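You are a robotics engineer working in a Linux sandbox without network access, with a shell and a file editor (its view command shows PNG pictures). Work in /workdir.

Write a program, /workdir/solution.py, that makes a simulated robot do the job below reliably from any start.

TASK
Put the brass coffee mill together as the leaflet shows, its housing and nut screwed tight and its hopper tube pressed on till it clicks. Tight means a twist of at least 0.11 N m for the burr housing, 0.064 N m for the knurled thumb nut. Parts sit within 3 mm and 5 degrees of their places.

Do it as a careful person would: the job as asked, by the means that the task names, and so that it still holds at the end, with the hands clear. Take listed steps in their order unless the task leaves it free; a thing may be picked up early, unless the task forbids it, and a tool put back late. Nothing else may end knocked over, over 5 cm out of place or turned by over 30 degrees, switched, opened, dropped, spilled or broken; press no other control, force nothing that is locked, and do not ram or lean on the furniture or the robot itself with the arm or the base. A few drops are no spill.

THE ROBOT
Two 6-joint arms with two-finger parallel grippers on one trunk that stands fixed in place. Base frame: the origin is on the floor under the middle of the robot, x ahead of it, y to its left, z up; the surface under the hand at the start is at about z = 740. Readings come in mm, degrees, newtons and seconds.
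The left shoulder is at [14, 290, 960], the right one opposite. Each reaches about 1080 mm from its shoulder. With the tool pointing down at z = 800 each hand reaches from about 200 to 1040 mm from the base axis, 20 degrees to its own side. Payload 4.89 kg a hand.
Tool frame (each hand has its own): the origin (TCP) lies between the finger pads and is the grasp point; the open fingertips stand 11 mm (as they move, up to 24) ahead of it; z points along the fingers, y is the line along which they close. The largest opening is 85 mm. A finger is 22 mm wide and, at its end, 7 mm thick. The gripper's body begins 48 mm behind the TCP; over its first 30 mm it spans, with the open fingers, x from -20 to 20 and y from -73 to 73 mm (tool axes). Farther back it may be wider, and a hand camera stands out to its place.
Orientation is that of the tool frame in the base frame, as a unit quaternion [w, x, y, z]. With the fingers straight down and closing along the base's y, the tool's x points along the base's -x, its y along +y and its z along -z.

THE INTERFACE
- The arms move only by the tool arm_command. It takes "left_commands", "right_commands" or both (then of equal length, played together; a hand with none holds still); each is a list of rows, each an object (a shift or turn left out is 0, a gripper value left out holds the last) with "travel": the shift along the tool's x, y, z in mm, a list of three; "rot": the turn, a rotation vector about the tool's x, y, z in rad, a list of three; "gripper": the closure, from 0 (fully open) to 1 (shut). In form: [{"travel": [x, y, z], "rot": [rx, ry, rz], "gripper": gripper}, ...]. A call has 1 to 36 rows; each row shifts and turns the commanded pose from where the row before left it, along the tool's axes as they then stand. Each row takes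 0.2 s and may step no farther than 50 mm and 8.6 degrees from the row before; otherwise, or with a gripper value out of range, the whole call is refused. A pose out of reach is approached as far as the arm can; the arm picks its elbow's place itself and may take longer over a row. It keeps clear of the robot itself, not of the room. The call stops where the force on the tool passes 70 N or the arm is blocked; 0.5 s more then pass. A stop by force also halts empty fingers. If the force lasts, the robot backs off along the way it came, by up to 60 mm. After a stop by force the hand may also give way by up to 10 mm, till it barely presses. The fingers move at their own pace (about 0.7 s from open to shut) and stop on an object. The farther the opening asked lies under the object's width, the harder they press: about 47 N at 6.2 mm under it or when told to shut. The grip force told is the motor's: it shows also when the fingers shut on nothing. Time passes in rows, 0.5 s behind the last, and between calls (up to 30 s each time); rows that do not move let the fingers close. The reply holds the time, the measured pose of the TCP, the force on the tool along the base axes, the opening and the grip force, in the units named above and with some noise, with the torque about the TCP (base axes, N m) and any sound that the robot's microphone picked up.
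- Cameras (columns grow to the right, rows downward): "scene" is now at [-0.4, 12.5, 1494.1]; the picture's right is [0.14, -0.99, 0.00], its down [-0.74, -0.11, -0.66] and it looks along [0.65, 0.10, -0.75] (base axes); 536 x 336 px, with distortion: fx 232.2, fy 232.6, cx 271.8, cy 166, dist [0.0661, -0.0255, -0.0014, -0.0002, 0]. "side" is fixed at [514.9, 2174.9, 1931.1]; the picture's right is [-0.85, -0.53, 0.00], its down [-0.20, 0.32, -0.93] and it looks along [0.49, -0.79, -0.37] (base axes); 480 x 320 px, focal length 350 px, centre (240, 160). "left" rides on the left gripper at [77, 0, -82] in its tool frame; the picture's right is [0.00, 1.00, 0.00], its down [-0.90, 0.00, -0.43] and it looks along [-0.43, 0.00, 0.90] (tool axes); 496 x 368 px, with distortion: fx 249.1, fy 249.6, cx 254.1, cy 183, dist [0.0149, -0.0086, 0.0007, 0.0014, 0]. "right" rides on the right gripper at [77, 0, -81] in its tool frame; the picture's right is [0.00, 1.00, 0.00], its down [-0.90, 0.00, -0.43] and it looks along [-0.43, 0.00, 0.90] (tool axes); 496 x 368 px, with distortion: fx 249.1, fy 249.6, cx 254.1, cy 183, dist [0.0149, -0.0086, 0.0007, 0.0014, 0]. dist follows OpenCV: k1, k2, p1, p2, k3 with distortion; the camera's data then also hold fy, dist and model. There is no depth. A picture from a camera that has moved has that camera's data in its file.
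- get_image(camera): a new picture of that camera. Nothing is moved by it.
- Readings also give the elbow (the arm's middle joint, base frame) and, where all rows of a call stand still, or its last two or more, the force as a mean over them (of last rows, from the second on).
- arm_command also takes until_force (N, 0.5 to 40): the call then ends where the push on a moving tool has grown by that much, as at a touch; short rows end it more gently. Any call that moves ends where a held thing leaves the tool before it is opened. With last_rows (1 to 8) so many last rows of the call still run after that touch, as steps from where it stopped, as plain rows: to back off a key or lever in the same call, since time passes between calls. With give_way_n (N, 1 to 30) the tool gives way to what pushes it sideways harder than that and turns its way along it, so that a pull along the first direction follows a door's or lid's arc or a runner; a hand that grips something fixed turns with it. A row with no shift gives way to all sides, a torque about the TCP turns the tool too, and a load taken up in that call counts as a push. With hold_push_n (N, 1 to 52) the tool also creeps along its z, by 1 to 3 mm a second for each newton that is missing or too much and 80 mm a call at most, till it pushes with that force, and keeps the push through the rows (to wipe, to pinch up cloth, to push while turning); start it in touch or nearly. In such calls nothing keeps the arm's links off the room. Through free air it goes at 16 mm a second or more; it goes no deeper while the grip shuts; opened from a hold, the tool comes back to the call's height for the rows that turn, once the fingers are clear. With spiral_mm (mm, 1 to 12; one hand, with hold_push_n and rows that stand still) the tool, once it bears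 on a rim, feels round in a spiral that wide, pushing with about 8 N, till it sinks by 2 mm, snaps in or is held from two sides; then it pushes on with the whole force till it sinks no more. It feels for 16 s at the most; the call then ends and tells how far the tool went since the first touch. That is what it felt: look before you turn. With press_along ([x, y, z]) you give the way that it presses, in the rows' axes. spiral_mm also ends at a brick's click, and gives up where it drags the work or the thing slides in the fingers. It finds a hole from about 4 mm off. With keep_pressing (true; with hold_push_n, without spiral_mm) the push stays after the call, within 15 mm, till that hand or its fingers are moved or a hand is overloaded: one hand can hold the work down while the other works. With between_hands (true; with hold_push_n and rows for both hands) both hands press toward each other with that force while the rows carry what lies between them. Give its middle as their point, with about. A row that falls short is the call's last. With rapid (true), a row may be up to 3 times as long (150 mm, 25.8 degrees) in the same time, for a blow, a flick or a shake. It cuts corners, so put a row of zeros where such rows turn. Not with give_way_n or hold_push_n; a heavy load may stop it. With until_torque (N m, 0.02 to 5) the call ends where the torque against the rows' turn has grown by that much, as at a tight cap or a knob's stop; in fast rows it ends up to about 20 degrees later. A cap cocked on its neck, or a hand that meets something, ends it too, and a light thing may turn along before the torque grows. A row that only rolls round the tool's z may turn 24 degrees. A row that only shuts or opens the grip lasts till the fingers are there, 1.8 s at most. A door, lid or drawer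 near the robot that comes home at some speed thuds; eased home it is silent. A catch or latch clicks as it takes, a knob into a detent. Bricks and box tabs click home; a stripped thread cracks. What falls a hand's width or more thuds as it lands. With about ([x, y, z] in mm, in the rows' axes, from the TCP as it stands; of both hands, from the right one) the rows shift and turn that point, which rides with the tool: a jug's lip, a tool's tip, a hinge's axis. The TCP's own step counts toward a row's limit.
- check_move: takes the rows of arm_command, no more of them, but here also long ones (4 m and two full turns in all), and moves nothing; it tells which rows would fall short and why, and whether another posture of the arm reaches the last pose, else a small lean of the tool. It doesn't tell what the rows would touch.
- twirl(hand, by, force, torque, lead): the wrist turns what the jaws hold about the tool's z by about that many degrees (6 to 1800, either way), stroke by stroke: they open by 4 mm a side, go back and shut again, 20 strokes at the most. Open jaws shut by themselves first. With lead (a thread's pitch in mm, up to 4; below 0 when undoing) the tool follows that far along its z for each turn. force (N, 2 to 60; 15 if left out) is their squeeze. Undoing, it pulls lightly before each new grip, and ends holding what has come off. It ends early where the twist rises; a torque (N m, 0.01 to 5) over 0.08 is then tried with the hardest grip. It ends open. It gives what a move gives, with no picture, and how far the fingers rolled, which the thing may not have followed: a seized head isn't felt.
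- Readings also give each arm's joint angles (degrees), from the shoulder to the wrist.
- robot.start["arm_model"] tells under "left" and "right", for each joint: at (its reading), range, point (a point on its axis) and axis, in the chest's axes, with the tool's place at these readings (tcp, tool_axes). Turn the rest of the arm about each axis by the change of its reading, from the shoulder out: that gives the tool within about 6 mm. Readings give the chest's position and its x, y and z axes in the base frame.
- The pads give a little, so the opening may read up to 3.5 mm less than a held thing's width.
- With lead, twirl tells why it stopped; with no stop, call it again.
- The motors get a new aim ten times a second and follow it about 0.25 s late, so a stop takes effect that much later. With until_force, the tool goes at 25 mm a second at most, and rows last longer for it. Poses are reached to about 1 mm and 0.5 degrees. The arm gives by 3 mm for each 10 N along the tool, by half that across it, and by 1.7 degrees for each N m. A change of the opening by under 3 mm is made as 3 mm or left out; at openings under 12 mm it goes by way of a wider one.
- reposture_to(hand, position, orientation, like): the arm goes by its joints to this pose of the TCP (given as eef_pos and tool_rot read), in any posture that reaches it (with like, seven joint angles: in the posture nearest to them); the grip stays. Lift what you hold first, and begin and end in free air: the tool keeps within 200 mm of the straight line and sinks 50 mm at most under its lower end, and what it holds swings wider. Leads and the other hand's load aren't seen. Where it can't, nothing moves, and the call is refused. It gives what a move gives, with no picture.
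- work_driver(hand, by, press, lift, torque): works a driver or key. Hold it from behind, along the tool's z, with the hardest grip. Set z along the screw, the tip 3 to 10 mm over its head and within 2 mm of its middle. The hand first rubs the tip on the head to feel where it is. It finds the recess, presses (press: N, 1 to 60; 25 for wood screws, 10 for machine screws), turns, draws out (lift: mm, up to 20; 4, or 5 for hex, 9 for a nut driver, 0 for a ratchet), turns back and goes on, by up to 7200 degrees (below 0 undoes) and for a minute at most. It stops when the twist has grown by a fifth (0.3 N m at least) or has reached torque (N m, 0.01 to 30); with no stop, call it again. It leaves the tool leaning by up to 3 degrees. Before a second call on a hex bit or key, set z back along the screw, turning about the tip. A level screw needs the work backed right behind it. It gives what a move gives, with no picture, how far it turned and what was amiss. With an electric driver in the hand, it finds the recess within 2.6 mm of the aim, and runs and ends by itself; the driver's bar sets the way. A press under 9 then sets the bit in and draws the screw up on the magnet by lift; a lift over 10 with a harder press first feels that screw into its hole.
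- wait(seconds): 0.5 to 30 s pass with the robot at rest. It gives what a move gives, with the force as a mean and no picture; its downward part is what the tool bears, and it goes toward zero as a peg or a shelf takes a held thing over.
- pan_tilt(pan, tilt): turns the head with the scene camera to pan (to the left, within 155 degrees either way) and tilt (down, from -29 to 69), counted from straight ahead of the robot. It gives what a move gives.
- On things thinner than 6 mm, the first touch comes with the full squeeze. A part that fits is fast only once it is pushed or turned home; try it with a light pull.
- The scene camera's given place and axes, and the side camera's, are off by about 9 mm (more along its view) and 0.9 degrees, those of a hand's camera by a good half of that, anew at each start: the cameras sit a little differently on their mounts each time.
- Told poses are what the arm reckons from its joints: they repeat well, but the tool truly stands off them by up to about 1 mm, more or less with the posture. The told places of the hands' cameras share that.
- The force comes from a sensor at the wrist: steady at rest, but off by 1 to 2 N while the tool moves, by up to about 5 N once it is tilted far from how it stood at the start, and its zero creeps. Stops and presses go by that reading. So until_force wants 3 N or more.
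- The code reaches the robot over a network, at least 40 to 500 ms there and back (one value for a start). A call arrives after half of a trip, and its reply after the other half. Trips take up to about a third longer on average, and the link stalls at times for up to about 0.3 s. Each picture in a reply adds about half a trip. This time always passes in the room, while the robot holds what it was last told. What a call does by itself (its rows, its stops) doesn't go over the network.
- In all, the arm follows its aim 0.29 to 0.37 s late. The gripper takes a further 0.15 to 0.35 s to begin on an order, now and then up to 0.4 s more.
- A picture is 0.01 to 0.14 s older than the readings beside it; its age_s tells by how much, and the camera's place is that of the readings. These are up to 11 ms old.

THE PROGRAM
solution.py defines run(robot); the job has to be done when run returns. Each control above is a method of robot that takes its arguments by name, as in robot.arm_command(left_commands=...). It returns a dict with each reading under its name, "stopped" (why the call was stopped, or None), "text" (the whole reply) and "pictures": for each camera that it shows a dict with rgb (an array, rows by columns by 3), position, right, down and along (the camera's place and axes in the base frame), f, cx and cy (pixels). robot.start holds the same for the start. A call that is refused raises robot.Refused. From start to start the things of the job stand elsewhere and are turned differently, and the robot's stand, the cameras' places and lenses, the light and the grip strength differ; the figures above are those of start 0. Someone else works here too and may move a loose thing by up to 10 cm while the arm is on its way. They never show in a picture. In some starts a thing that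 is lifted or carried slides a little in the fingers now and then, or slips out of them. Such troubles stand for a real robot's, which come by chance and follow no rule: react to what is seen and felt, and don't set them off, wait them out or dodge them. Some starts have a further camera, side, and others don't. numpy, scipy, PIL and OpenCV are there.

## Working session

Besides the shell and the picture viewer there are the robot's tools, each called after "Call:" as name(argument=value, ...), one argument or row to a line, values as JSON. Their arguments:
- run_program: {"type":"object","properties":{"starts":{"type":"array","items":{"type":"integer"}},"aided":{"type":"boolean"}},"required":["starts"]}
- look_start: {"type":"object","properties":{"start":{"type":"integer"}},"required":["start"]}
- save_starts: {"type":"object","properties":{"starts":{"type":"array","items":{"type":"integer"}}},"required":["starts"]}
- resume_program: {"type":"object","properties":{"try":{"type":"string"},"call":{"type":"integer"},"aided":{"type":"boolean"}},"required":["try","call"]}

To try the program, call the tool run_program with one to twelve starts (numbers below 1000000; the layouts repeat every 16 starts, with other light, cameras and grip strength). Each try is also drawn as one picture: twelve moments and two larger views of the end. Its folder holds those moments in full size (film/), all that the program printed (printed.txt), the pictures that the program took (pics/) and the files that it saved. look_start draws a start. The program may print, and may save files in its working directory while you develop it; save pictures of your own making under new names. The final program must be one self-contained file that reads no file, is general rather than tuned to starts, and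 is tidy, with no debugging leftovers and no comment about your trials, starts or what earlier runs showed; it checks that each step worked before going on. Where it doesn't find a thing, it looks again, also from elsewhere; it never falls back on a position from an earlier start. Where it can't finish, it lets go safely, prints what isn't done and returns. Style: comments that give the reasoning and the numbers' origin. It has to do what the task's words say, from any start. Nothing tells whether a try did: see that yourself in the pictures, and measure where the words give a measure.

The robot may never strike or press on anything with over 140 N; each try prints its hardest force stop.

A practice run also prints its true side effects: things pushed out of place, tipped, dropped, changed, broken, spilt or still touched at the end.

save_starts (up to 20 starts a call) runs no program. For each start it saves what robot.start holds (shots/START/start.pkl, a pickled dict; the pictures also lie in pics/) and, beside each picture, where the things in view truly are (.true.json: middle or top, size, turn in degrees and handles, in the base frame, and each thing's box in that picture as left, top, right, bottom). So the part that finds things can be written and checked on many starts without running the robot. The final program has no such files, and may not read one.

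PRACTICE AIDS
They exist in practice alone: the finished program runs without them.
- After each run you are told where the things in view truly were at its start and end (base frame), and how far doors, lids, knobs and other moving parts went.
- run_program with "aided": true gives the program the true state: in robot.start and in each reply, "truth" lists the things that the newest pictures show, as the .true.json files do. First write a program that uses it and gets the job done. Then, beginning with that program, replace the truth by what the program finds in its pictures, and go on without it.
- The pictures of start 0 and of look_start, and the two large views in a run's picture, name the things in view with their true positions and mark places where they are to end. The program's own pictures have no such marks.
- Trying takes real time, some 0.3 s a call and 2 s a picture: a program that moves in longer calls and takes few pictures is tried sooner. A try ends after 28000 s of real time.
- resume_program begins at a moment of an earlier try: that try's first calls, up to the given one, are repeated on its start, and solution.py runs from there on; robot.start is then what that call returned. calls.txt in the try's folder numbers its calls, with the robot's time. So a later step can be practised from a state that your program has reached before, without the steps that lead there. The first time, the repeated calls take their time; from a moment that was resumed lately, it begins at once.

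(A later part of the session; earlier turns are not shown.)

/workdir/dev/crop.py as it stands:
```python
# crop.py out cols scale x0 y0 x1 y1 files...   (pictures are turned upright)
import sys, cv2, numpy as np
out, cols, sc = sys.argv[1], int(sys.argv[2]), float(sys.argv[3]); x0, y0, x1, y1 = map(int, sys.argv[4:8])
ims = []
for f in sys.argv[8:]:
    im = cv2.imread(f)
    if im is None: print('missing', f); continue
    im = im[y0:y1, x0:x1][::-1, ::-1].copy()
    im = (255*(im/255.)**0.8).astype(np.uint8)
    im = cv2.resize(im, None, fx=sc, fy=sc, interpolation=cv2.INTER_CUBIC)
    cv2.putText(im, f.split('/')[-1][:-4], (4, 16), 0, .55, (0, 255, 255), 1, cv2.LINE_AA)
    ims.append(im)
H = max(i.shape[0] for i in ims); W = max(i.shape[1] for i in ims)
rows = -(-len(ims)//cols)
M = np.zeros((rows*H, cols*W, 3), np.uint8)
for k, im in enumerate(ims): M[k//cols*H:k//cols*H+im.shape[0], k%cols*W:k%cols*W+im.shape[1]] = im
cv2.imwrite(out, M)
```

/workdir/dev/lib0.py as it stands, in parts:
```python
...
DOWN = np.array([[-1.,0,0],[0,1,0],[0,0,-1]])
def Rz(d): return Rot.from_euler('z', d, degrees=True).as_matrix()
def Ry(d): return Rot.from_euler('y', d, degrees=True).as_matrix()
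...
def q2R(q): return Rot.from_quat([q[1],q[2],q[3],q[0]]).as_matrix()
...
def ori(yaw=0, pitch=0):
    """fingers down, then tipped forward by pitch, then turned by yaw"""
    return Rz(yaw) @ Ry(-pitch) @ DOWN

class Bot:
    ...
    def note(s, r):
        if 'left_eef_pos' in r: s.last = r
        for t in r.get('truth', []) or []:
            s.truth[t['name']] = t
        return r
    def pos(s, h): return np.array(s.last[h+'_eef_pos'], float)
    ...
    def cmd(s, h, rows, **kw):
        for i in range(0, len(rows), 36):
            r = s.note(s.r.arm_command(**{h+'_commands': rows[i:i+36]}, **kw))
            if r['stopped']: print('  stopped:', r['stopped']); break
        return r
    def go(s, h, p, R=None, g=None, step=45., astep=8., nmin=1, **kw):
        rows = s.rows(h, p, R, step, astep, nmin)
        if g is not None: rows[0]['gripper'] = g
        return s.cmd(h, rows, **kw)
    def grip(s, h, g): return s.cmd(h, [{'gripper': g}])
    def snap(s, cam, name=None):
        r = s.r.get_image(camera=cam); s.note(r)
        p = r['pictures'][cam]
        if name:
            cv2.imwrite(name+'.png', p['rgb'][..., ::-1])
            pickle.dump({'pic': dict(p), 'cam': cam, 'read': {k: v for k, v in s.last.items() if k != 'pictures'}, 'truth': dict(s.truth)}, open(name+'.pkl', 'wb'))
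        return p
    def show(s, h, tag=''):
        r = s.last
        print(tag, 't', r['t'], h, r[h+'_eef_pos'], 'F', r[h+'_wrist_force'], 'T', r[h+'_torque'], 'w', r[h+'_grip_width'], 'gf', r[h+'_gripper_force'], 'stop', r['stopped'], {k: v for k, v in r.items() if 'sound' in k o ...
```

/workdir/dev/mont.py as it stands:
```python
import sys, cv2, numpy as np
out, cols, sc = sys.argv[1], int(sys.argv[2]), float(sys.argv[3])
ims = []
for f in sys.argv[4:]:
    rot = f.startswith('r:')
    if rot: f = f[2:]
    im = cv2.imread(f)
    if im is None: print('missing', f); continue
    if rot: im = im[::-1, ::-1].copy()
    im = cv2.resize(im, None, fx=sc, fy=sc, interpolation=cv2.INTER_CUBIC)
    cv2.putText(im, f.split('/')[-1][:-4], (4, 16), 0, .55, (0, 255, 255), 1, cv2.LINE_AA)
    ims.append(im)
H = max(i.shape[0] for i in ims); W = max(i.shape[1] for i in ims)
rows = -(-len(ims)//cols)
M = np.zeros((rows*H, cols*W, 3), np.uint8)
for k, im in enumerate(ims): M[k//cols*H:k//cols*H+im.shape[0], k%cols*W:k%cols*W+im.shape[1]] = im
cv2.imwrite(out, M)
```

View /workdir/pics/m.png

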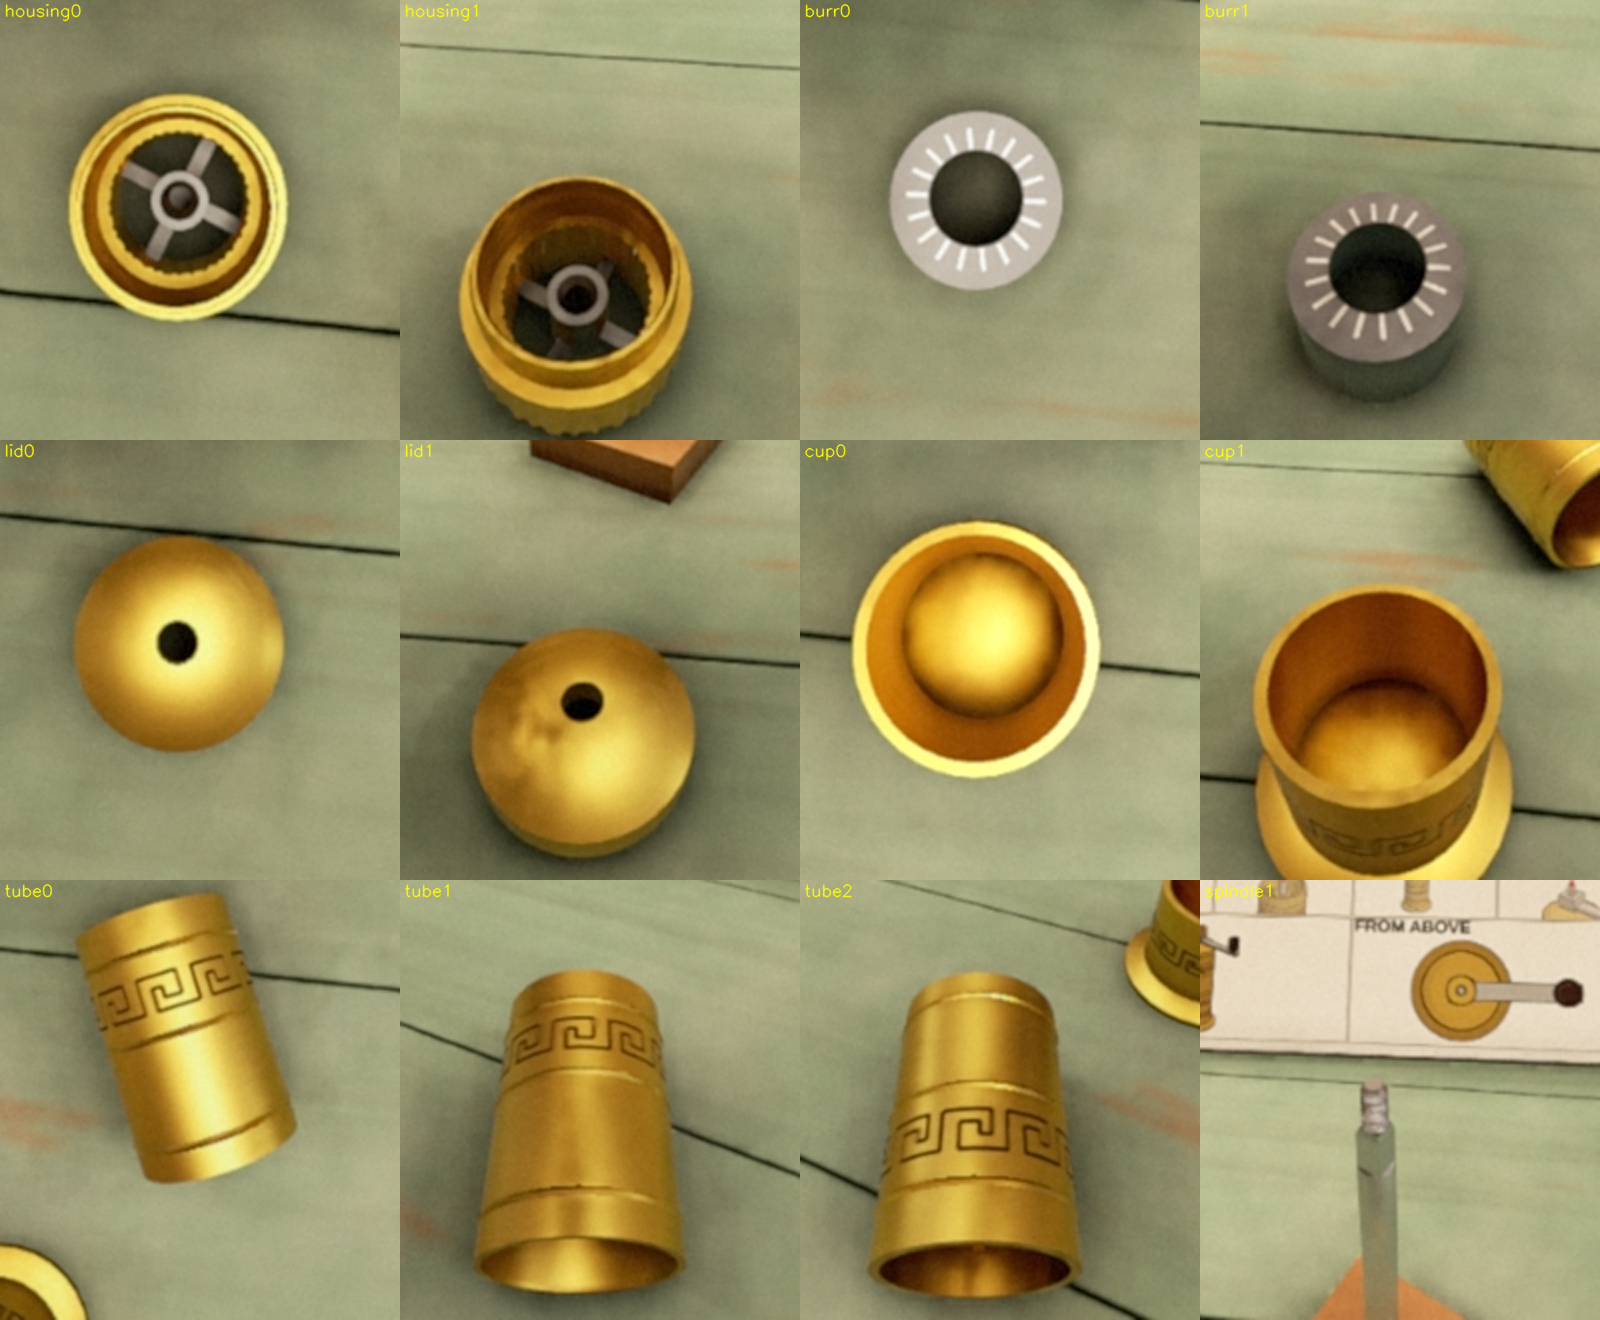

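View /workdir/pics/m2.png

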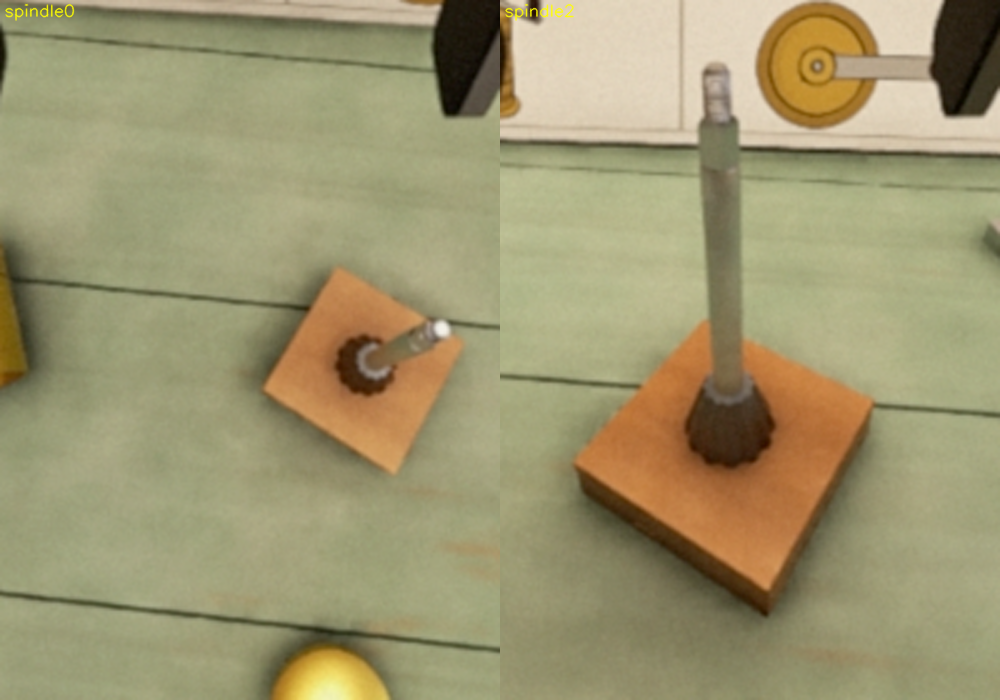

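```bash
cd /workdir; python3 - <<'EOF'
import pickle,numpy as np
from scipy.spatial.transform import Rotation as Rot
np.set_printoptions(suppress=True,precision=3,linewidth=150)
for st in (0,9):
  d=pickle.load(open(f'shots/{st}/start.pkl','rb'))
  for h in ('left','right'):
    m=d['arm_model'][h]
    P=np.array(m['point']);A=np.array(m['axis']);at=np.array(m['at']);tcp=np.array(m['tcp']);T=np.array(m['tool_axes']).T
    # to zero
    for j in range(6,-1,-1):
        if j==2: continue
        R=Rot.from_rotvec(A[j]/np.linalg.norm(A[j])*np.radians(-at[j])).as_matrix()
        P[j+1:]=(P[j+1:]-P[j])@R.T+P[j];A[j+1:]=A[j+1:]@R.T;tcp=R@(tcp-P[j])+P[j];T=R@T
    print(h,m['range']);print(np.hstack([P,A]));print(tcp);print(T)
EOF
cat > dev/e2.py <<'EOF'
CAM = np.array([77., 0, -82])
def view(b, h, target, yaw, pitch, dist, off=0.):
    R = ori(yaw, pitch)
    a = np.radians(25.4 - off)
    along = R @ np.array([-np.sin(a), 0, np.cos(a)])
    c = np.array(target) - along*dist
    return c - R @ CAM, R
def run(robot):
    b = Bot(robot)
    T = {k: np.array(v['centre']) for k, v in b.truth.items()}
    b.go('left', [600, 350, 1050], ori(0,0))
    h = 'right'
    for name in ['knurled thumb nut', 'mill crank', 'burr spindle']:
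        t = T[name].copy()
        s = name.split()[-1]
        if s == 'spindle':
            vs = [((t[0], t[1], 875), 0, -20, 115, 15)]
        else:
            vs = [(t, 0, -15, 125, 15), (t, 0, 25, 125, 25)]
        for i, v in enumerate(vs):
            p, R = view(b, h, *v)
            cur = b.pos(h); b.go(h, [cur[0], cur[1], 960]); b.go(h, [p[0], p[1], 960], R); b.go(h, p, R); b.show(h, f'{s}{i} {p.round()}')
            b.snap(h, f'{s}{i}')
    cur = b.pos(h); b.go(h, [cur[0], cur[1], 1050])
    b.go('right', [600, -250, 1150], ori(90, 65)); b.show('right')
    b.go('left', [600, 60, 1000], ori(0, 0)); b.show('left')
    b.snap('right', 'grip0')
    b.go('left', [600, 60, 1000], ori(90, 0), g=0.4); b.show('left')
    b.snap('right', 'grip1')
    b.go('left', [600, 60, 1000], ori(-90, 0), g=1); b.show('left')
    b.snap('right', 'grip2'); b.snap('left', 'shut')
    for g in (0, .1, .2, .3, .4, .5, .6, .7, .8, .9):
        b.grip('left', g); b.show('left', str(g))
EOF
cat dev/lib0.py dev/e2.py > solution.py
```

```text
left [[-170.0, 170.0], [-95.0, 112.0], [0.0, 0.0], [2.0, 164.0], [-66.0, 273.0], [-170.0, 170.0], [-175.0, 175.0]]
[[ 60.    420.      0.      0.      0.     -1.   ]
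 [ 60.027 281.984   0.     -0.      1.      0.   ]
 [ 60.027 281.984   0.      0.      0.      0.   ]
 [ 60.033 413.04  424.951  -0.      1.      0.   ]
 [ 60.023 413.015 816.908   0.     -1.     -0.   ]
 [ 60.017 286.004 816.908   1.      0.     -0.   ]
 [160.064 185.982 816.853  -0.      1.     -0.   ]]
[160.054  43.982 816.93 ]
[[-1. -0.  0.]
 [-0. -0. -1.]
 [ 0. -1.  0.]]
right [[-170.0, 170.0], [-95.0, 112.0], [0.0, 0.0], [2.0, 164.0], [-66.0, 273.0], [-170.0, 170.0], [-175.0, 175.0]]
[[  60.    -420.       0.       0.       0.       1.   ]
 [  59.959 -282.03     0.      -0.       1.       0.   ]
 [  59.959 -282.03     0.       0.       0.       0.   ]
 [  60.057 -412.968  425.049   -0.       1.       0.   ]
 [  60.091 -412.955  816.987    0.      -1.       0.   ]
 [  60.163 -286.002  816.987   -1.      -0.       0.   ]
 [ 160.106 -185.951  817.038   -0.       1.       0.   ]]
[160.115 -43.951 817.026]
[[-1. -0. -0.]
 [-0. -0.  1.]
 [-0.  1.  0.]]
left [[-170.0, 170.0], [-95.0, 112.0], [0.0, 0.0], [2.0, 164.0], [-66.0, 273.0], [-170.0, 170.0], [-175.0, 175.0]]
[[ 60.    420.      0.      0.      0.     -1.   ]
 [ 59.963 282.021   0.      0.      1.      0.   ]
 [ 59.963 282.021   0.      0.      0.      0.   ]
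 [ 60.054 412.951 425.037   0.      1.     -0.   ]
 [ 60.133 412.97  817.044  -0.     -1.      0.   ]
 [ 60.123 285.958 817.044   1.     -0.     -0.   ]
 [160.124 186.025 816.97   -0.      1.     -0.   ]]
[160.11   43.925 817.031]
[[-1.  0.  0.]
 [-0. -0. -1.]
 [-0. -1.  0.]]
right [[-170.0, 170.0], [-95.0, 112.0], [0.0, 0.0], [2.0, 164.0], [-66.0, 273.0], [-170.0, 170.0], [-175.0, 175.0]]
[[  60.    -420.       0.       0.       0.       1.   ]
 [  59.97  -281.988    0.       0.       1.       0.   ]
 [  59.97  -281.988    0.       0.       0.       0.   ]
 [  59.98  -413.022  425.038    0.       1.       0.   ]
 [  60.004 -413.036  817.084   -0.      -1.       0.   ]
 [  59.942 -285.98   817.084   -1.       0.       0.   ]
 [ 159.983 -186.013  817.11     0.       1.       0.   ]]
[160.034 -43.913 817.056]
[[-1.  0.  0.]
 [ 0. -0.  1.]
 [ 0.  1.  0.]]
```

Call:
run_program(
  starts=[12],
  aided=true,
)

```text
start 12: the program ran to its end; ended at 54 s after 40 calls; force stops 0; side effects: none; picture: runs/004_start12/film.png
truly, at the start (base frame, mm): mill cup middle [674.0, 195.0, 762.0], turned -1.0 degrees; burr spindle middle [756.0, -66.0, 813.0], turned -123.0 degrees; ring burr middle [563.0, -187.0, 752.0], turned -134.0 degrees; domed lid middle [612.0, -44.0, 750.0], turned 53.0 degrees; mill crank middle [831.0, -205.0, 756.0], turned -165.0 degrees; burr housing middle [710.0, 296.0, 756.0], turned 62.0 degrees; hopper tube middle [783.0, 127.0, 765.0], turned 17.0 degrees; knurled thumb nut middle [736.0, -366.0, 746.0], turned 14.0 degrees; spindle block middle [756.0, -66.0, 749.0], turned -123.0 degrees
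truly, at the end (base frame, mm): mill cup middle [674.0, 195.0, 762.0], turned -1.0 degrees; burr spindle middle [756.0, -66.0, 813.0], turned -123.0 degrees; ring burr middle [563.0, -187.0, 752.0], turned -134.0 degrees; domed lid middle [612.0, -44.0, 750.0], turned 53.0 degrees; mill crank middle [831.0, -205.0, 756.0], turned -165.0 degrees; burr housing middle [710.0, 296.0, 756.0], turned 62.0 degrees; hopper tube middle [783.0, 127.0, 765.0], turned 17.0 degrees; spindle block middle [756.0, -66.0, 749.0], turned -123.0 degrees
nut0 [ 799. -366.  771.] t 6.3 right [799.4, -366.6, 771.6] F [-0.4, 0.4, 0.6] T [-0.04, -0.08, -0.01] w 85.2 gf 0.2 stop None 
nut1 [ 787. -366.  817.] t 11.8 right [785.9, -366.1, 817.0] F [0.1, -0.3, 0.6] T [0.04, 0.06, 0.01] w 85.2 gf 0.1 stop None 
crank0 [ 894. -205.  781.] t 17.3 right [892.6, -205.1, 781.6] F [-0.8, 0.2, 0.4] T [-0.02, -0.13, -0.03] w 85.2 gf 0.1 stop None 
crank1 [ 882. -205.  827.] t 21.8 right [882.5, -205.3, 827.3] F [0.2, -0.3, 0.3] T [0.04, 0.06, 0.05] w 85.2 gf 0.2 stop None 
spindle0 [819. -66. 885.] t 26.7 right [825.0, -84.2, 939.6] F [0.0, 0.1, 0.5] T [-0.01, -0.02, -0.03] w 85.2 gf 0.2 stop None 
 t 31.6 right [601.2, -249.6, 1150.7] F [-0.1, -0.8, 0.6] T [0.01, 0.05, -0.04] w 85.2 gf 0.1 stop None 
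 t 33.9 left [599.7, 59.4, 999.5] F [0.4, 0.1, 0.0] T [-0.02, 0.06, -0.01] w 85.2 gf 0.1 stop None 
 t 37.5 left [599.8, 59.9, 999.4] F [0.3, 0.1, 0.1] T [-0.03, 0.05, -0.01] w 51.2 gf 0.1 stop None 
 t 40.2 left [601.0, 61.0, 999.4] F [0.2, -0.3, 0.1] T [0.03, 0.04, -0.01] w 0.0 gf 38.3 stop None 
0 t 42.6 left [600.9, 60.9, 999.4] F [0.3, -0.1, 0.2] T [0.01, 0.05, -0.01] w 85.2 gf 0.0 stop None 
0.1 t 43.9 left [600.9, 60.9, 999.4] F [0.2, -0.3, -0.1] T [0.03, 0.04, 0.0] w 76.4 gf 0.0 stop None 
0.2 t 45.2 left [600.9, 60.9, 999.4] F [0.1, -0.4, 0.2] T [0.04, 0.01, 0.0] w 68.4 gf 0.0 stop None 
0.3 t 46.4 left [600.9, 60.9, 999.4] F [0.4, -0.1, 0.1] T [0.02, 0.06, 0.0] w 59.2 gf 0.1 stop None 
0.4 t 47.7 left [600.9, 60.9, 999.4] F [0.2, -0.1, 0.2] T [0.0, 0.03, -0.01] w 51.2 gf 0.1 stop None 
0.5 t 49.0 left [600.9, 60.9, 999.4] F [0.3, -0.4, -0.2] T [0.04, 0.04, -0.01] w 42.4 gf 0.1 stop None 
0.6 t 50.6 left [600.9, 60.9, 999.4] F [0.2, -0.3, 0.0] T [0.03, 0.03, -0.02] w 34.4 gf 0.1 stop None 
0.7 t 51.7 left [600.9, 60.9, 999.4] F [0.1, -0.3, 0.2] T [0.04, 0.02, -0.01] w 25.2 gf 0.1 stop None 
0.8 t 53.0 left [600.9, 60.9, 999.4] F [0.1, -0.7, 0.3] T [0.1, 0.02, -0.02] w 17.2 gf 0.1 stop None 
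0.9 t 54.4 left [600.9, 60.9, 999.4] F [0.3, -0.4, 0.4] T [0.06, 0.04, -0.01] w 8.8 gf 0.0 stop None
```

```bash
cd /workdir; R=runs/004_start12; python3 dev/crop.py pics/m.png 4 2 154 0 354 220 $R/{nut0,nut1,crank0,crank1}.png; python3 dev/crop.py pics/m2.png 2 1.5 0 0 496 368 $R/{grip0,grip1,grip2,shut}.png
```

```text
(no output)
```

View /workdir/pics/m.png

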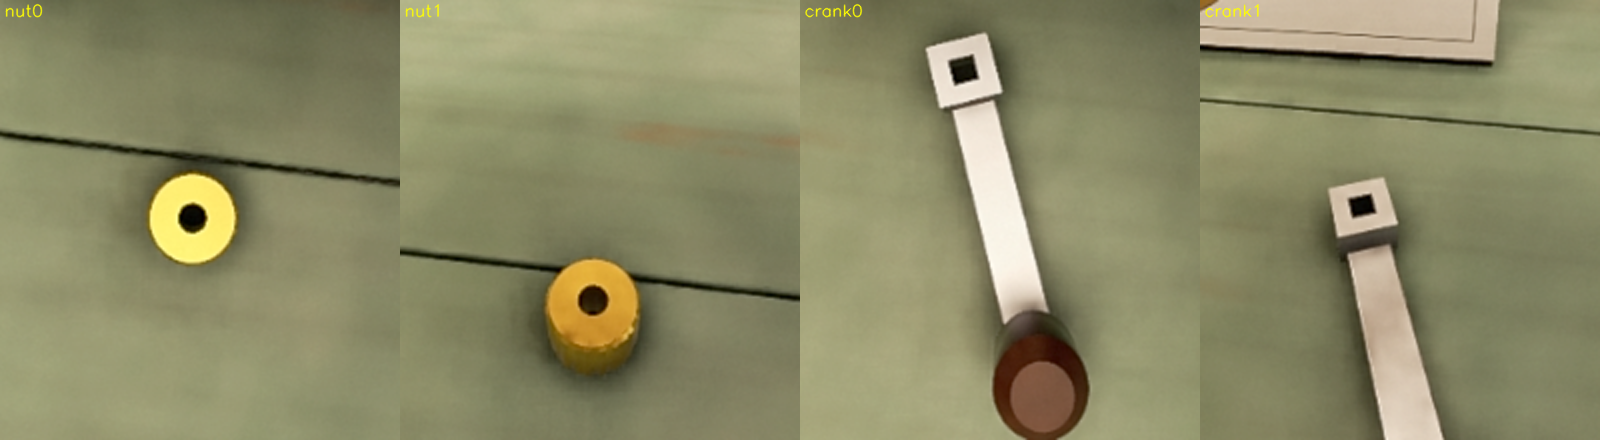

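View /workdir/pics/m2.png

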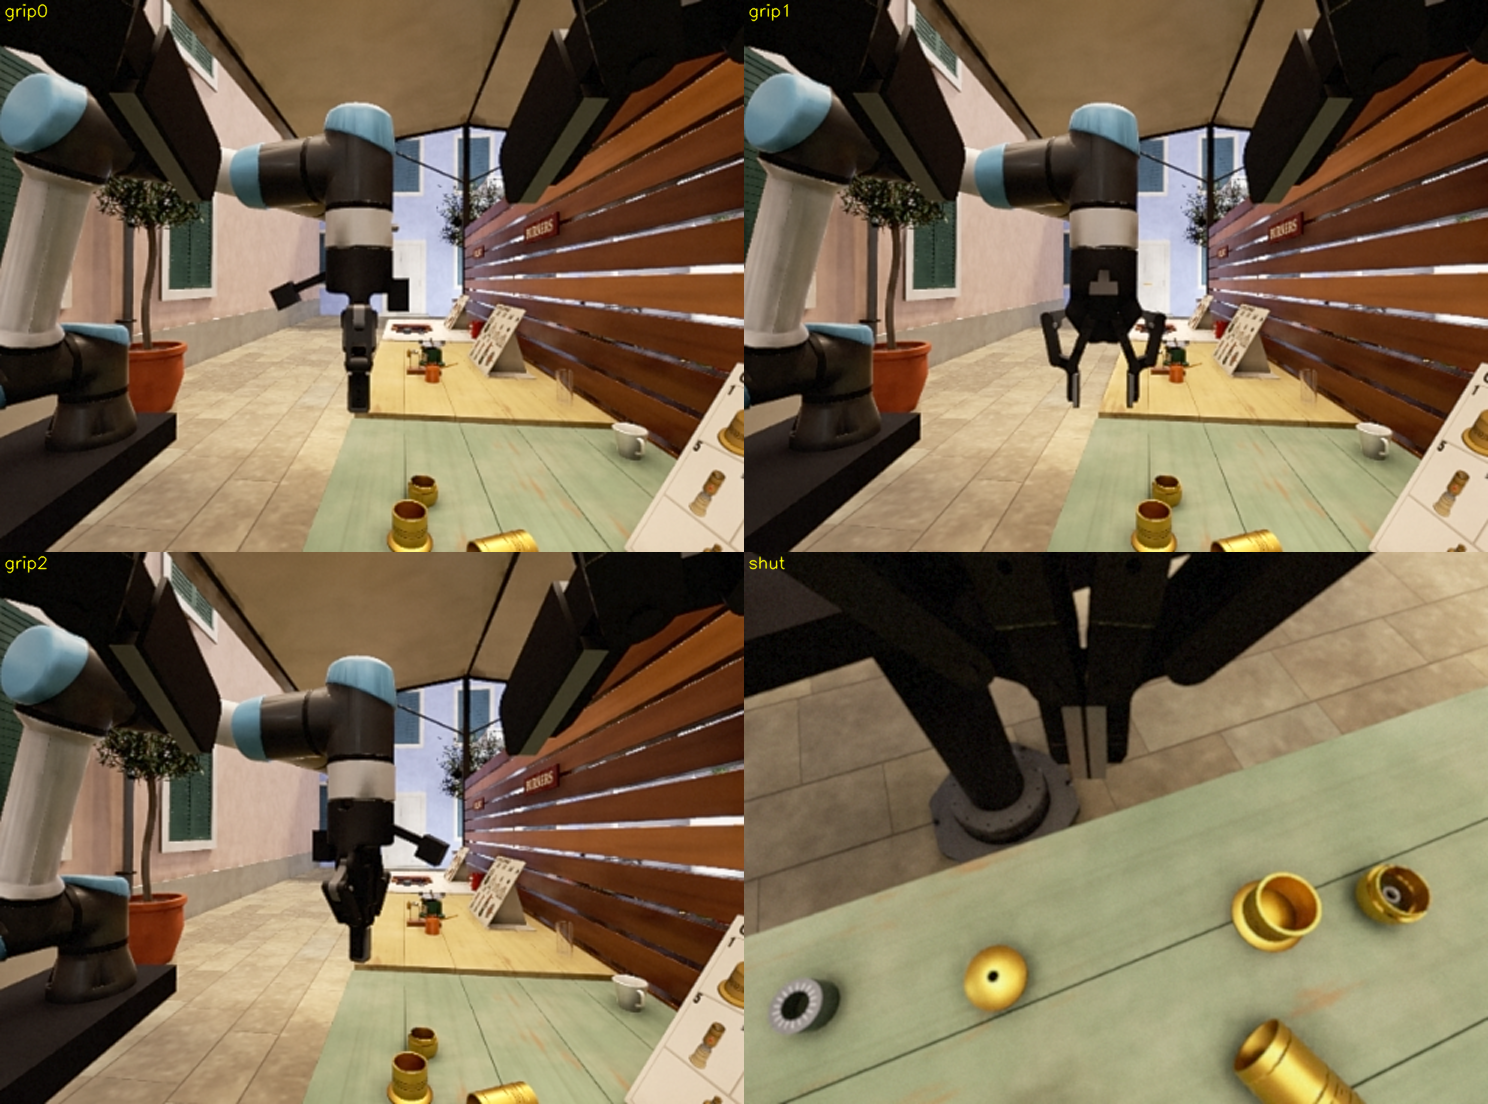

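```bash
cd /workdir
cat > dev/kin.py <<'EOF'
SIDE = {'left': 1, 'right': -1}
def ik(hand, p, R):
    s = SIDE[hand]; z = R[:, 2]
    W = np.asarray(p, float) - 242*z - np.array([60., s*420, 960])
    d = np.hypot(W[0], W[1])
    if d < 150: return None
    psi = np.arctan2(W[1], W[0]) + s*np.arcsin(134/d)
    e = np.array([np.cos(psi), np.sin(psi), 0]); n = np.array([-np.sin(psi), np.cos(psi), 0])
    q6 = np.arccos(np.clip(-s*z@n, -1, 1))
    a = np.cross(z, n); a /= np.linalg.norm(a) + 1e-9
    beta = np.arctan2(a[2], a@e)
    V = W - 100*a; rho, h = V@e, V[2]
    c = (rho*rho + h*h - 425**2 - 392**2)/(2*425*392)
    if abs(c) > 1: return None
    q4 = np.arccos(c); q2 = np.arctan2(rho, h) - np.arctan2(392*np.sin(q4), 425 + 392*np.cos(q4))
    q7 = np.arctan2(np.cross(-a, R[:, 0]) @ (-s*z), -a @ R[:, 0])
    return np.degrees([-s*psi, q2, q4, q2 + q4 + beta, q6, q7])
EOF
cat dev/lib0.py dev/kin.py > /tmp/k.py; cat >> /tmp/k.py <<'EOF'
print(ik('left',[550.0, 106.9, 1087.6],ori()), ik('right',[588.1, -367.6, 1055.8],ori()), ik('left',[699.4, 159.4, 1000.1],ori(0,35)))
import glob
for f in glob.glob('runs/00[34]*/*.pkl'):
    d=pickle.load(open(f,'rb'));r=d['read'];h=d['cam']
    q=ik(h,r[h+'_eef_pos'],q2R(r[h+'_tool_rot']))
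    print(f, None if q is None else (q-np.delete(r[h+'_joint angles'],2)).round(1), r[h+'_joint angles'])
EOF
python3 /tmp/k.py | cut -c1-170 | head -30
cat > dev/e3.py <<'EOF'
def run(robot):
    b = Bot(robot); h = 'left'
    T = {k: np.array(v['centre']) for k, v in b.truth.items()}
    b.go('right', [500, -400, 1050], ori(0,0))
    p = np.array([700, 270, 800.])
    b.go(h, [700, 270, 950], ori(0)); b.show(h)
    for i in range(4):
        b.go(h, p, ori(0)); b.show(h, 'fix'); print(b.last[h+'_tool_rot'])
    for d in ([.3,0,0],[.3,0,0],[0,.5,0],[0,.5,0],[0,0,1],[0,0,1],[0,0,0],[0,0,0], [5,0,0],[-5,0,0]):
        b.cmd(h, [{'travel': d}]); b.show(h, str(d))
    for g in (1, .8, .55, .4, .2):
        b.go(h, [700, 270, 772], ori(0), g=g); b.cmd(h, [{}]*4); b.show(h, 'above')
        b.cmd(h, [{'travel': [0,0,1]}]*30, until_force=4); b.show(h, f'touch {g}')
        b.note(robot.wait(seconds=.5)); b.show(h, 'wait')
    b.go(h, [700, 270, 900], ori(0))
    print(b.last['text'])
EOF
cat dev/lib0.py dev/kin.py dev/e3.py > solution.py
```

```text
[19.25464333 10.41630112 86.67548766 97.09178878 90.         19.25464333] [ -8.95894493   4.19124443  98.49132997 102.68257441  90.
  -8.95894493] [ 13.76541513  19.29531443 104.67382405 158.18861097  97.84426289
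  11.34732577]
runs/004_start12/grip2.pkl [ 0.   0.   0.1  0.1 -0.   0.1] [-19.4, 8.0, 0.0, 92.2, 65.0, 31.5, -129.5]
runs/004_start12/crank0.pkl [ 0.   0.1 -0.2 -0.1 -0.  -0. ] [5.0, 83.7, 0.0, 1.2, 70.2, 88.3, 4.9]
runs/004_start12/nut1.pkl [-0.1  0.  -0.  -0.  -0.   0.1] [-7.5, 38.6, 0.0, 100.6, 163.7, 86.5, -7.1]
runs/004_start12/grip0.pkl [-0.   0.   0.   0.1  0.   0.1] [-19.4, 8.0, 0.0, 92.2, 65.0, 31.5, -129.5]
runs/004_start12/grip1.pkl [ 0.   0.   0.1  0.1 -0.   0.1] [-19.4, 8.0, 0.0, 92.2, 65.0, 31.5, -129.5]
runs/004_start12/nut0.pkl [ 0.1  0.   0.  -0.   0.   0.1] [-5.8, 54.5, 0.0, 62.0, 101.5, 91.6, -5.6]
runs/004_start12/shut.pkl [ 0.   0.  -0.1 -0.1  0.1 -0. ] [21.6, 22.1, 0.0, 84.6, 106.6, 89.8, 175.3]
runs/004_start12/spindle0.pkl None [13.5, 72.2, 0.0, 1.9, 60.5, 86.6, 12.7]
runs/004_start12/crank1.pkl [ 0.  -0.   0.1  0.  -0.  -0. ] [6.4, 50.6, 0.0, 74.5, 150.0, 93.0, 6.0]
runs/003_start12/lid1.pkl [ 0.1  0.  -0.1 -0.2  0.   0. ] [31.5, 43.0, 0.0, 90.1, 154.7, 103.0, 28.8]
runs/003_start12/burr1.pkl [-0. -0.  0.  0. -0. -0.] [43.2, 50.3, 0.0, 74.2, 143.2, 107.0, 40.5]
runs/003_start12/cup1.pkl [ 0.  -0.  -0.  -0.1 -0.  -0. ] [9.1, 35.1, 0.0, 104.2, 164.0, 94.1, 8.3]
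runs/003_start12/cup0.pkl [-0.  -0.   0.1  0.1 -0.   0.1] [7.0, 49.4, 0.0, 69.5, 103.9, 88.3, 6.8]
runs/003_start12/crank0.pkl [-0.  -1.3  2.7  1.4 -0.1 -0. ] [35.7, 73.3, 0.0, 1.3, 80.7, 93.9, 35.5]
runs/003_start12/nut1.pkl None [35.8, 73.7, 0.0, 1.1, 80.7, 94.0, 35.6]
runs/003_start12/spindle1.pkl [ 0.  0.  0. -0.  0.  0.] [30.0, 47.6, 0.0, 70.7, 154.6, 108.9, 24.0]
runs/003_start12/housing1.pkl [ 0.   0.  -0.  -0.1 -0.  -0. ] [-1.0, 36.3, 0.0, 103.3, 164.9, 89.4, -0.7]
runs/003_start12/spindle2.pkl [-0.  -0.1  0.1  0.1 -0.1 -0. ] [29.4, 46.9, 0.0, 70.7, 139.8, 101.6, 26.9]
runs/003_start12/housing0.pkl [ 0.  -0.   0.   0.   0.1  0. ] [-0.6, 51.6, 0.0, 66.3, 102.7, 90.3, -0.7]
runs/003_start12/tube1.pkl [-0.   0.  -0.   0.1 -0.1  0. ] [14.0, 45.8, 0.0, 76.2, 139.2, 100.1, 29.5]
runs/003_start12/lid0.pkl [ 0.  0. -0. -0.  0. -0.] [25.0, 56.8, 0.0, 57.3, 100.5, 83.8, 24.3]
runs/003_start12/tube0.pkl [-0.  -0.6  1.1  0.7  0.   0.1] [10.3, 79.3, 0.0, 4.6, 63.9, 86.4, 9.8]
runs/003_start12/nut0.pkl [ 0.  -0.4  0.9  0.5 -0.   0. ] [35.3, 72.3, 0.0, 2.7, 79.8, 93.4, 35.2]
runs/003_start12/burr0.pkl [ 0.  -0.   0.  -0.   0.1  0.1] [35.1, 65.7, 0.0, 39.5, 92.8, 81.1, 33.9]
runs/003_start12/tube2.pkl [ 0.  -0.  -0.  -0.  -0.  -0.1] [10.6, 52.4, 0.0, 54.0, 88.0, 81.2, -153.8]
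runs/003_start12/spindle0.pkl [-0.   0.2 -0.3 -0.2 -0.  -0. ] [20.1, 69.9, 0.0, 4.4, 65.5, 86.8, 20.0]
runs/003_start12/crank1.pkl [-0.1 -0.2  0.3  0.2 -0.1 -0. ] [34.8, 75.9, 0.0, 2.7, 89.7, 96.6, 34.0]
```

Call:
run_program(
  starts=[8],
  aided=true,
)

```text
start 8: the program ran to its end; ended at 62 s after 37 calls; force stops 0; side effects: none; picture: runs/005_start8/film.png
truly, at the start (base frame, mm): mill cup middle [627.0, 138.0, 762.0], turned -147.0 degrees; burr spindle middle [659.0, -31.0, 813.0], turned -117.0 degrees; ring burr middle [528.0, -56.0, 752.0], turned 120.0 degrees; domed lid middle [750.0, 133.0, 750.0], turned 141.0 degrees; mill crank middle [732.0, -210.0, 756.0], turned -124.0 degrees; burr housing middle [704.0, 406.0, 756.0], turned 176.0 degrees; hopper tube middle [601.0, 359.0, 765.0], turned -160.0 degrees; knurled thumb nut middle [821.0, 202.0, 746.0], turned 157.0 degrees; spindle block middle [659.0, -31.0, 749.0], turned -117.0 degrees
truly, at the end (base frame, mm): mill cup middle [627.0, 138.0, 762.0], turned -147.0 degrees; burr spindle middle [659.0, -31.0, 813.0], turned -117.0 degrees; ring burr middle [528.0, -56.0, 752.0], turned 120.0 degrees; domed lid middle [750.0, 133.0, 750.0], turned 141.0 degrees; mill crank middle [732.0, -210.0, 756.0], turned -124.0 degrees; burr housing middle [704.0, 406.0, 756.0], turned 176.0 degrees; hopper tube middle [601.0, 359.0, 765.0], turned -160.0 degrees; knurled thumb nut middle [821.0, 202.0, 746.0], turned 157.0 degrees; leaflet middle [971.0, 97.0, 873.0], turned -82.0 degrees; spindle block middle [659.0, -31.0, 749.0], turned -117.0 degrees
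s far along as the tool got
touch 0.55 t 41.7 left [700.0, 270.5, 763.3] F [-0.7, 0.8, 0.9] T [-0.09, -0.07, 0.02] w 38.0 gf 0.1 stop stopped in row 11 (left hand): the force on the tool changed by as much as was asked; the commanded pose now lies on the row's line, as far along as the tool got 
wait t 43.0 left [700.0, 270.5, 763.3] F [-0.8, 0.9, 0.8] T [-0.12, -0.1, 0.03] w 38.0 gf 0.1 stop None 
above t 46.4 left [699.5, 269.6, 771.7] F [0.2, 1.1, -0.2] T [-0.16, 0.04, -0.01] w 50.8 gf 0.0 stop None 
  stopped: stopped in row 13 (left hand): the force on the tool changed by as much as was asked; the commanded pose now lies on the row's line, as far along as the tool got
touch 0.4 t 49.7 left [699.5, 269.6, 761.3] F [-0.3, 1.0, 0.3] T [-0.12, -0.04, 0.03] w 50.8 gf 0.1 stop stopped in row 13 (left hand): the force on the tool changed by as much as was asked; the commanded pose now lies on the row's line, as far along as the tool got 
wait t 51.0 left [699.5, 269.6, 761.3] F [-0.5, 0.8, 0.0] T [-0.1, -0.06, 0.02] w 50.8 gf 0.0 stop None 
above t 54.4 left [701.0, 269.9, 772.1] F [-0.8, 0.9, -0.7] T [-0.14, -0.11, -0.01] w 68.0 gf 0.1 stop None 
  stopped: stopped in row 17 (left hand): the force on the tool changed by as much as was asked; the commanded pose now lies on the row's line, as far along as the tool got
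touch 0.2 t 58.7 left [701.0, 269.8, 757.1] F [-0.7, 1.0, 0.6] T [-0.13, -0.08, 0.02] w 68.0 gf 0.3 stop stopped in row 17 (left hand): the force on the tool changed by as much as was asked; the commanded pose now lies on the row's line, as far along as the tool got 
wait t 60.0 left [701.1, 269.8, 757.1] F [-0.4, 0.8, 0.2] T [-0.1, -0.06, 0.02] w 68.0 gf 0.2 stop None 
t: 61.8
left_eef_pos: [699.4, 270.5, 900.1]
left_tool_rot: [-0.001, 0.0, 1.0, 0.0]
left_wrist_force: [-0.1, 0.7, -0.4]
left_torque: [-0.08, 0.0, -0.01]
left_grip_width: 68.0
left_gripper_force: 0.1
left_joint angles: [1.4, 28.3, 0.0, 91.0, 119.3, 90.0, 1.4]
left_elbow: [260.9, 408.1, 1333.9]
right_eef_pos: [499.6, -399.8, 1050.3]
right_tool_rot: [0.001, 0.0, 1.0, 0.001]
right_wrist_force: [0.5, -0.1, 0.6]
right_torque: [0.01, 0.09, -0.02]
right_grip_width: 85.2
right_gripper_force: 0.1
right_joint angles: [-15.2, -8.5, 0.0, 111.5, 103.0, 89.9, -15.1]
right_elbow: [0.9, -396.8, 1380.1]
left joints allow a turn about the tool's z of: [170.0, -170.0]
chest position: [-0.1, 0.1, 960.0]
chest axes: [[1.0, 0.0, 0.0], [0.0, 1.0, -0.0001], [0.0, 0.0001, 1.0]]
head pan, tilt: [4.8, 48.6]
```

```bash
cd /workdir; cut -c1-125 runs/005_start8/printed.txt | grep -v stopped: | head -32; sed -i "s/if r\['stopped'\]: print('  stopped:', r\['stopped'\]); break/if r['stopped']: break/; s/'stop', r\['stopped'\], /'stop', (r['stopped'] or '')[:110], /" dev/lib0.py
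```

```text
 t 4.1 left [699.9, 270.1, 950.3] F [-0.1, 0.3, 0.0] T [-0.04, -0.01, 0.0] w 85.2 gf 0.0 stop None 
fix t 5.8 left [699.6, 269.4, 799.6] F [0.3, 1.1, -0.1] T [-0.15, 0.04, 0.02] w 85.2 gf 0.0 stop None 
[0.0, 0.0, 1.0, 0.0]
fix t 6.9 left [701.0, 269.7, 799.5] F [0.0, 0.5, -0.6] T [-0.06, -0.01, 0.01] w 85.2 gf 0.1 stop None 
[0.0, 0.0, 1.0, 0.0]
fix t 8.0 left [699.7, 270.9, 800.5] F [-0.3, 0.9, -0.7] T [-0.12, -0.05, 0.02] w 85.2 gf 0.0 stop None 
[0.001, 0.0, 1.0, 0.0]
fix t 9.1 left [699.7, 269.6, 799.4] F [-0.2, 1.1, -0.2] T [-0.15, -0.02, 0.03] w 85.2 gf 0.1 stop None 
[0.001, 0.0, 1.0, 0.0]
[0.3, 0, 0] t 10.2 left [699.7, 269.6, 799.5] F [-0.2, 1.4, -0.2] T [-0.19, -0.03, 0.03] w 85.2 gf 0.1 stop None 
[0.3, 0, 0] t 11.3 left [699.6, 269.6, 799.5] F [-0.1, 1.1, -0.2] T [-0.15, 0.0, 0.02] w 85.2 gf 0.0 stop None 
[0, 0.5, 0] t 12.4 left [699.6, 269.6, 799.5] F [-0.2, 1.3, -0.1] T [-0.17, -0.02, 0.03] w 85.2 gf 0.0 stop None 
[0, 0.5, 0] t 13.5 left [698.6, 270.6, 799.5] F [-0.2, 0.8, -0.6] T [-0.12, -0.03, 0.02] w 85.2 gf 0.0 stop None 
[0, 0, 1] t 14.6 left [698.6, 270.6, 799.4] F [-0.1, 0.8, -0.2] T [-0.1, -0.02, 0.03] w 85.2 gf 0.0 stop None 
[0, 0, 1] t 15.7 left [698.8, 270.6, 797.5] F [0.5, 0.9, -0.1] T [-0.13, 0.06, 0.02] w 85.2 gf 0.1 stop None 
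[0, 0, 0] t 16.8 left [698.7, 270.6, 797.6] F [0.3, 0.9, 0.0] T [-0.12, 0.04, 0.03] w 85.2 gf 0.1 stop None 
[0, 0, 0] t 17.9 left [698.7, 270.6, 797.6] F [0.2, 0.8, 0.3] T [-0.11, 0.04, 0.02] w 85.2 gf 0.1 stop None 
[5, 0, 0] t 19.0 left [694.4, 270.5, 797.3] F [0.6, 1.0, -0.5] T [-0.13, 0.1, 0.02] w 85.2 gf 0.0 stop None 
[-5, 0, 0] t 20.1 left [698.9, 270.7, 797.6] F [-0.6, 0.5, -0.3] T [-0.09, -0.1, 0.02] w 85.2 gf 0.0 stop None 
above t 23.5 left [700.8, 269.7, 772.3] F [0.0, 0.6, 0.0] T [-0.08, 0.0, 0.02] w 0.0 gf 34.7 stop None 
touch 1 t 26.6 left [700.5, 269.8, 764.2] F [-0.2, 1.1, 0.2] T [-0.18, -0.04, 0.03] w 0.0 gf 34.3 stop stopped in row 11 (lef
wait t 27.9 left [700.5, 269.8, 764.2] F [-0.4, 1.2, 0.0] T [-0.18, -0.04, 0.03] w 0.0 gf 34.4 stop None 
above t 31.3 left [699.7, 269.6, 771.8] F [-0.1, 0.7, -0.4] T [-0.1, -0.01, 0.01] w 16.8 gf 0.1 stop None 
touch 0.8 t 34.0 left [699.9, 269.7, 764.5] F [0.0, 1.0, 0.5] T [-0.14, 0.01, 0.02] w 16.8 gf 0.0 stop stopped in row 10 (lef
wait t 35.3 left [699.9, 269.7, 764.5] F [0.2, 1.0, 0.4] T [-0.14, 0.03, 0.01] w 16.8 gf 0.0 stop None 
above t 38.7 left [699.8, 270.7, 771.8] F [0.0, 0.5, 0.0] T [-0.06, 0.0, 0.02] w 38.0 gf 0.1 stop None 
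touch 0.55 t 41.7 left [700.0, 270.5, 763.3] F [-0.7, 0.8, 0.9] T [-0.09, -0.07, 0.02] w 38.0 gf 0.1 stop stopped in row 11 (
wait t 43.0 left [700.0, 270.5, 763.3] F [-0.8, 0.9, 0.8] T [-0.12, -0.1, 0.03] w 38.0 gf 0.1 stop None 
above t 46.4 left [699.5, 269.6, 771.7] F [0.2, 1.1, -0.2] T [-0.16, 0.04, -0.01] w 50.8 gf 0.0 stop None 
touch 0.4 t 49.7 left [699.5, 269.6, 761.3] F [-0.3, 1.0, 0.3] T [-0.12, -0.04, 0.03] w 50.8 gf 0.1 stop stopped in row 13 (l
wait t 51.0 left [699.5, 269.6, 761.3] F [-0.5, 0.8, 0.0] T [-0.1, -0.06, 0.02] w 50.8 gf 0.0 stop None 
above t 54.4 left [701.0, 269.9, 772.1] F [-0.8, 0.9, -0.7] T [-0.14, -0.11, -0.01] w 68.0 gf 0.1 stop None 
```

```bash
cd /workdir
cat > dev/e4.py <<'EOF'
def G(w): return 1 - w/85.2
def run(robot):
    b = Bot(robot); h = 'left'
    T = {k: np.array(v['centre']) for k, v in b.truth.items()}
    b.go('right', [600, -330, 1100], ori(0,0))
    b.go('right', [600, -20, 1075], ori(90, 55)); b.show('right')
    cam = b.snap('right')['position']; print(cam)
    S = np.array([600, cam[1]+150, cam[2]-5])
    for name, z, w in [('burr housing', 778, 66), ('domed lid', 766, 66), ('mill cup', 795, 66), ('knurled thumb nut', 769, 36)]:
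        t = T[name]; s = name.split()[-1]
        b.go(h, [620, 300, 1050], ori(0), g=G(w))
        b.go(h, [t[0], t[1], 900], ori(0)); b.go(h, [t[0], t[1], z], step=25); b.grip(h, 1); b.show(h, s); b.snap(h, s+'_held')
        p = b.pos(h)
        b.go(h, [t[0], t[1], 900], step=25); b.show(h, 'lifted')
        b.go(h, [620, 300, 1000])
        b.go(h, S + [0, 0, z - t[2]], ori(0)); b.show(h, 'shown'); b.snap('right', s+'_side')
        b.go(h, S + [0, 0, z - t[2] + 50], ori(0)); b.snap('right', s+'_under')
        b.go(h, [620, 300, 1000]); b.go(h, [t[0], t[1], 900]); b.go(h, p + [0,0,1], step=20); b.grip(h, G(w)); b.go(h, [t[0], t[1], 900])
EOF
cat dev/lib0.py dev/kin.py dev/e4.py > solution.py
```

```text
(no output)
```

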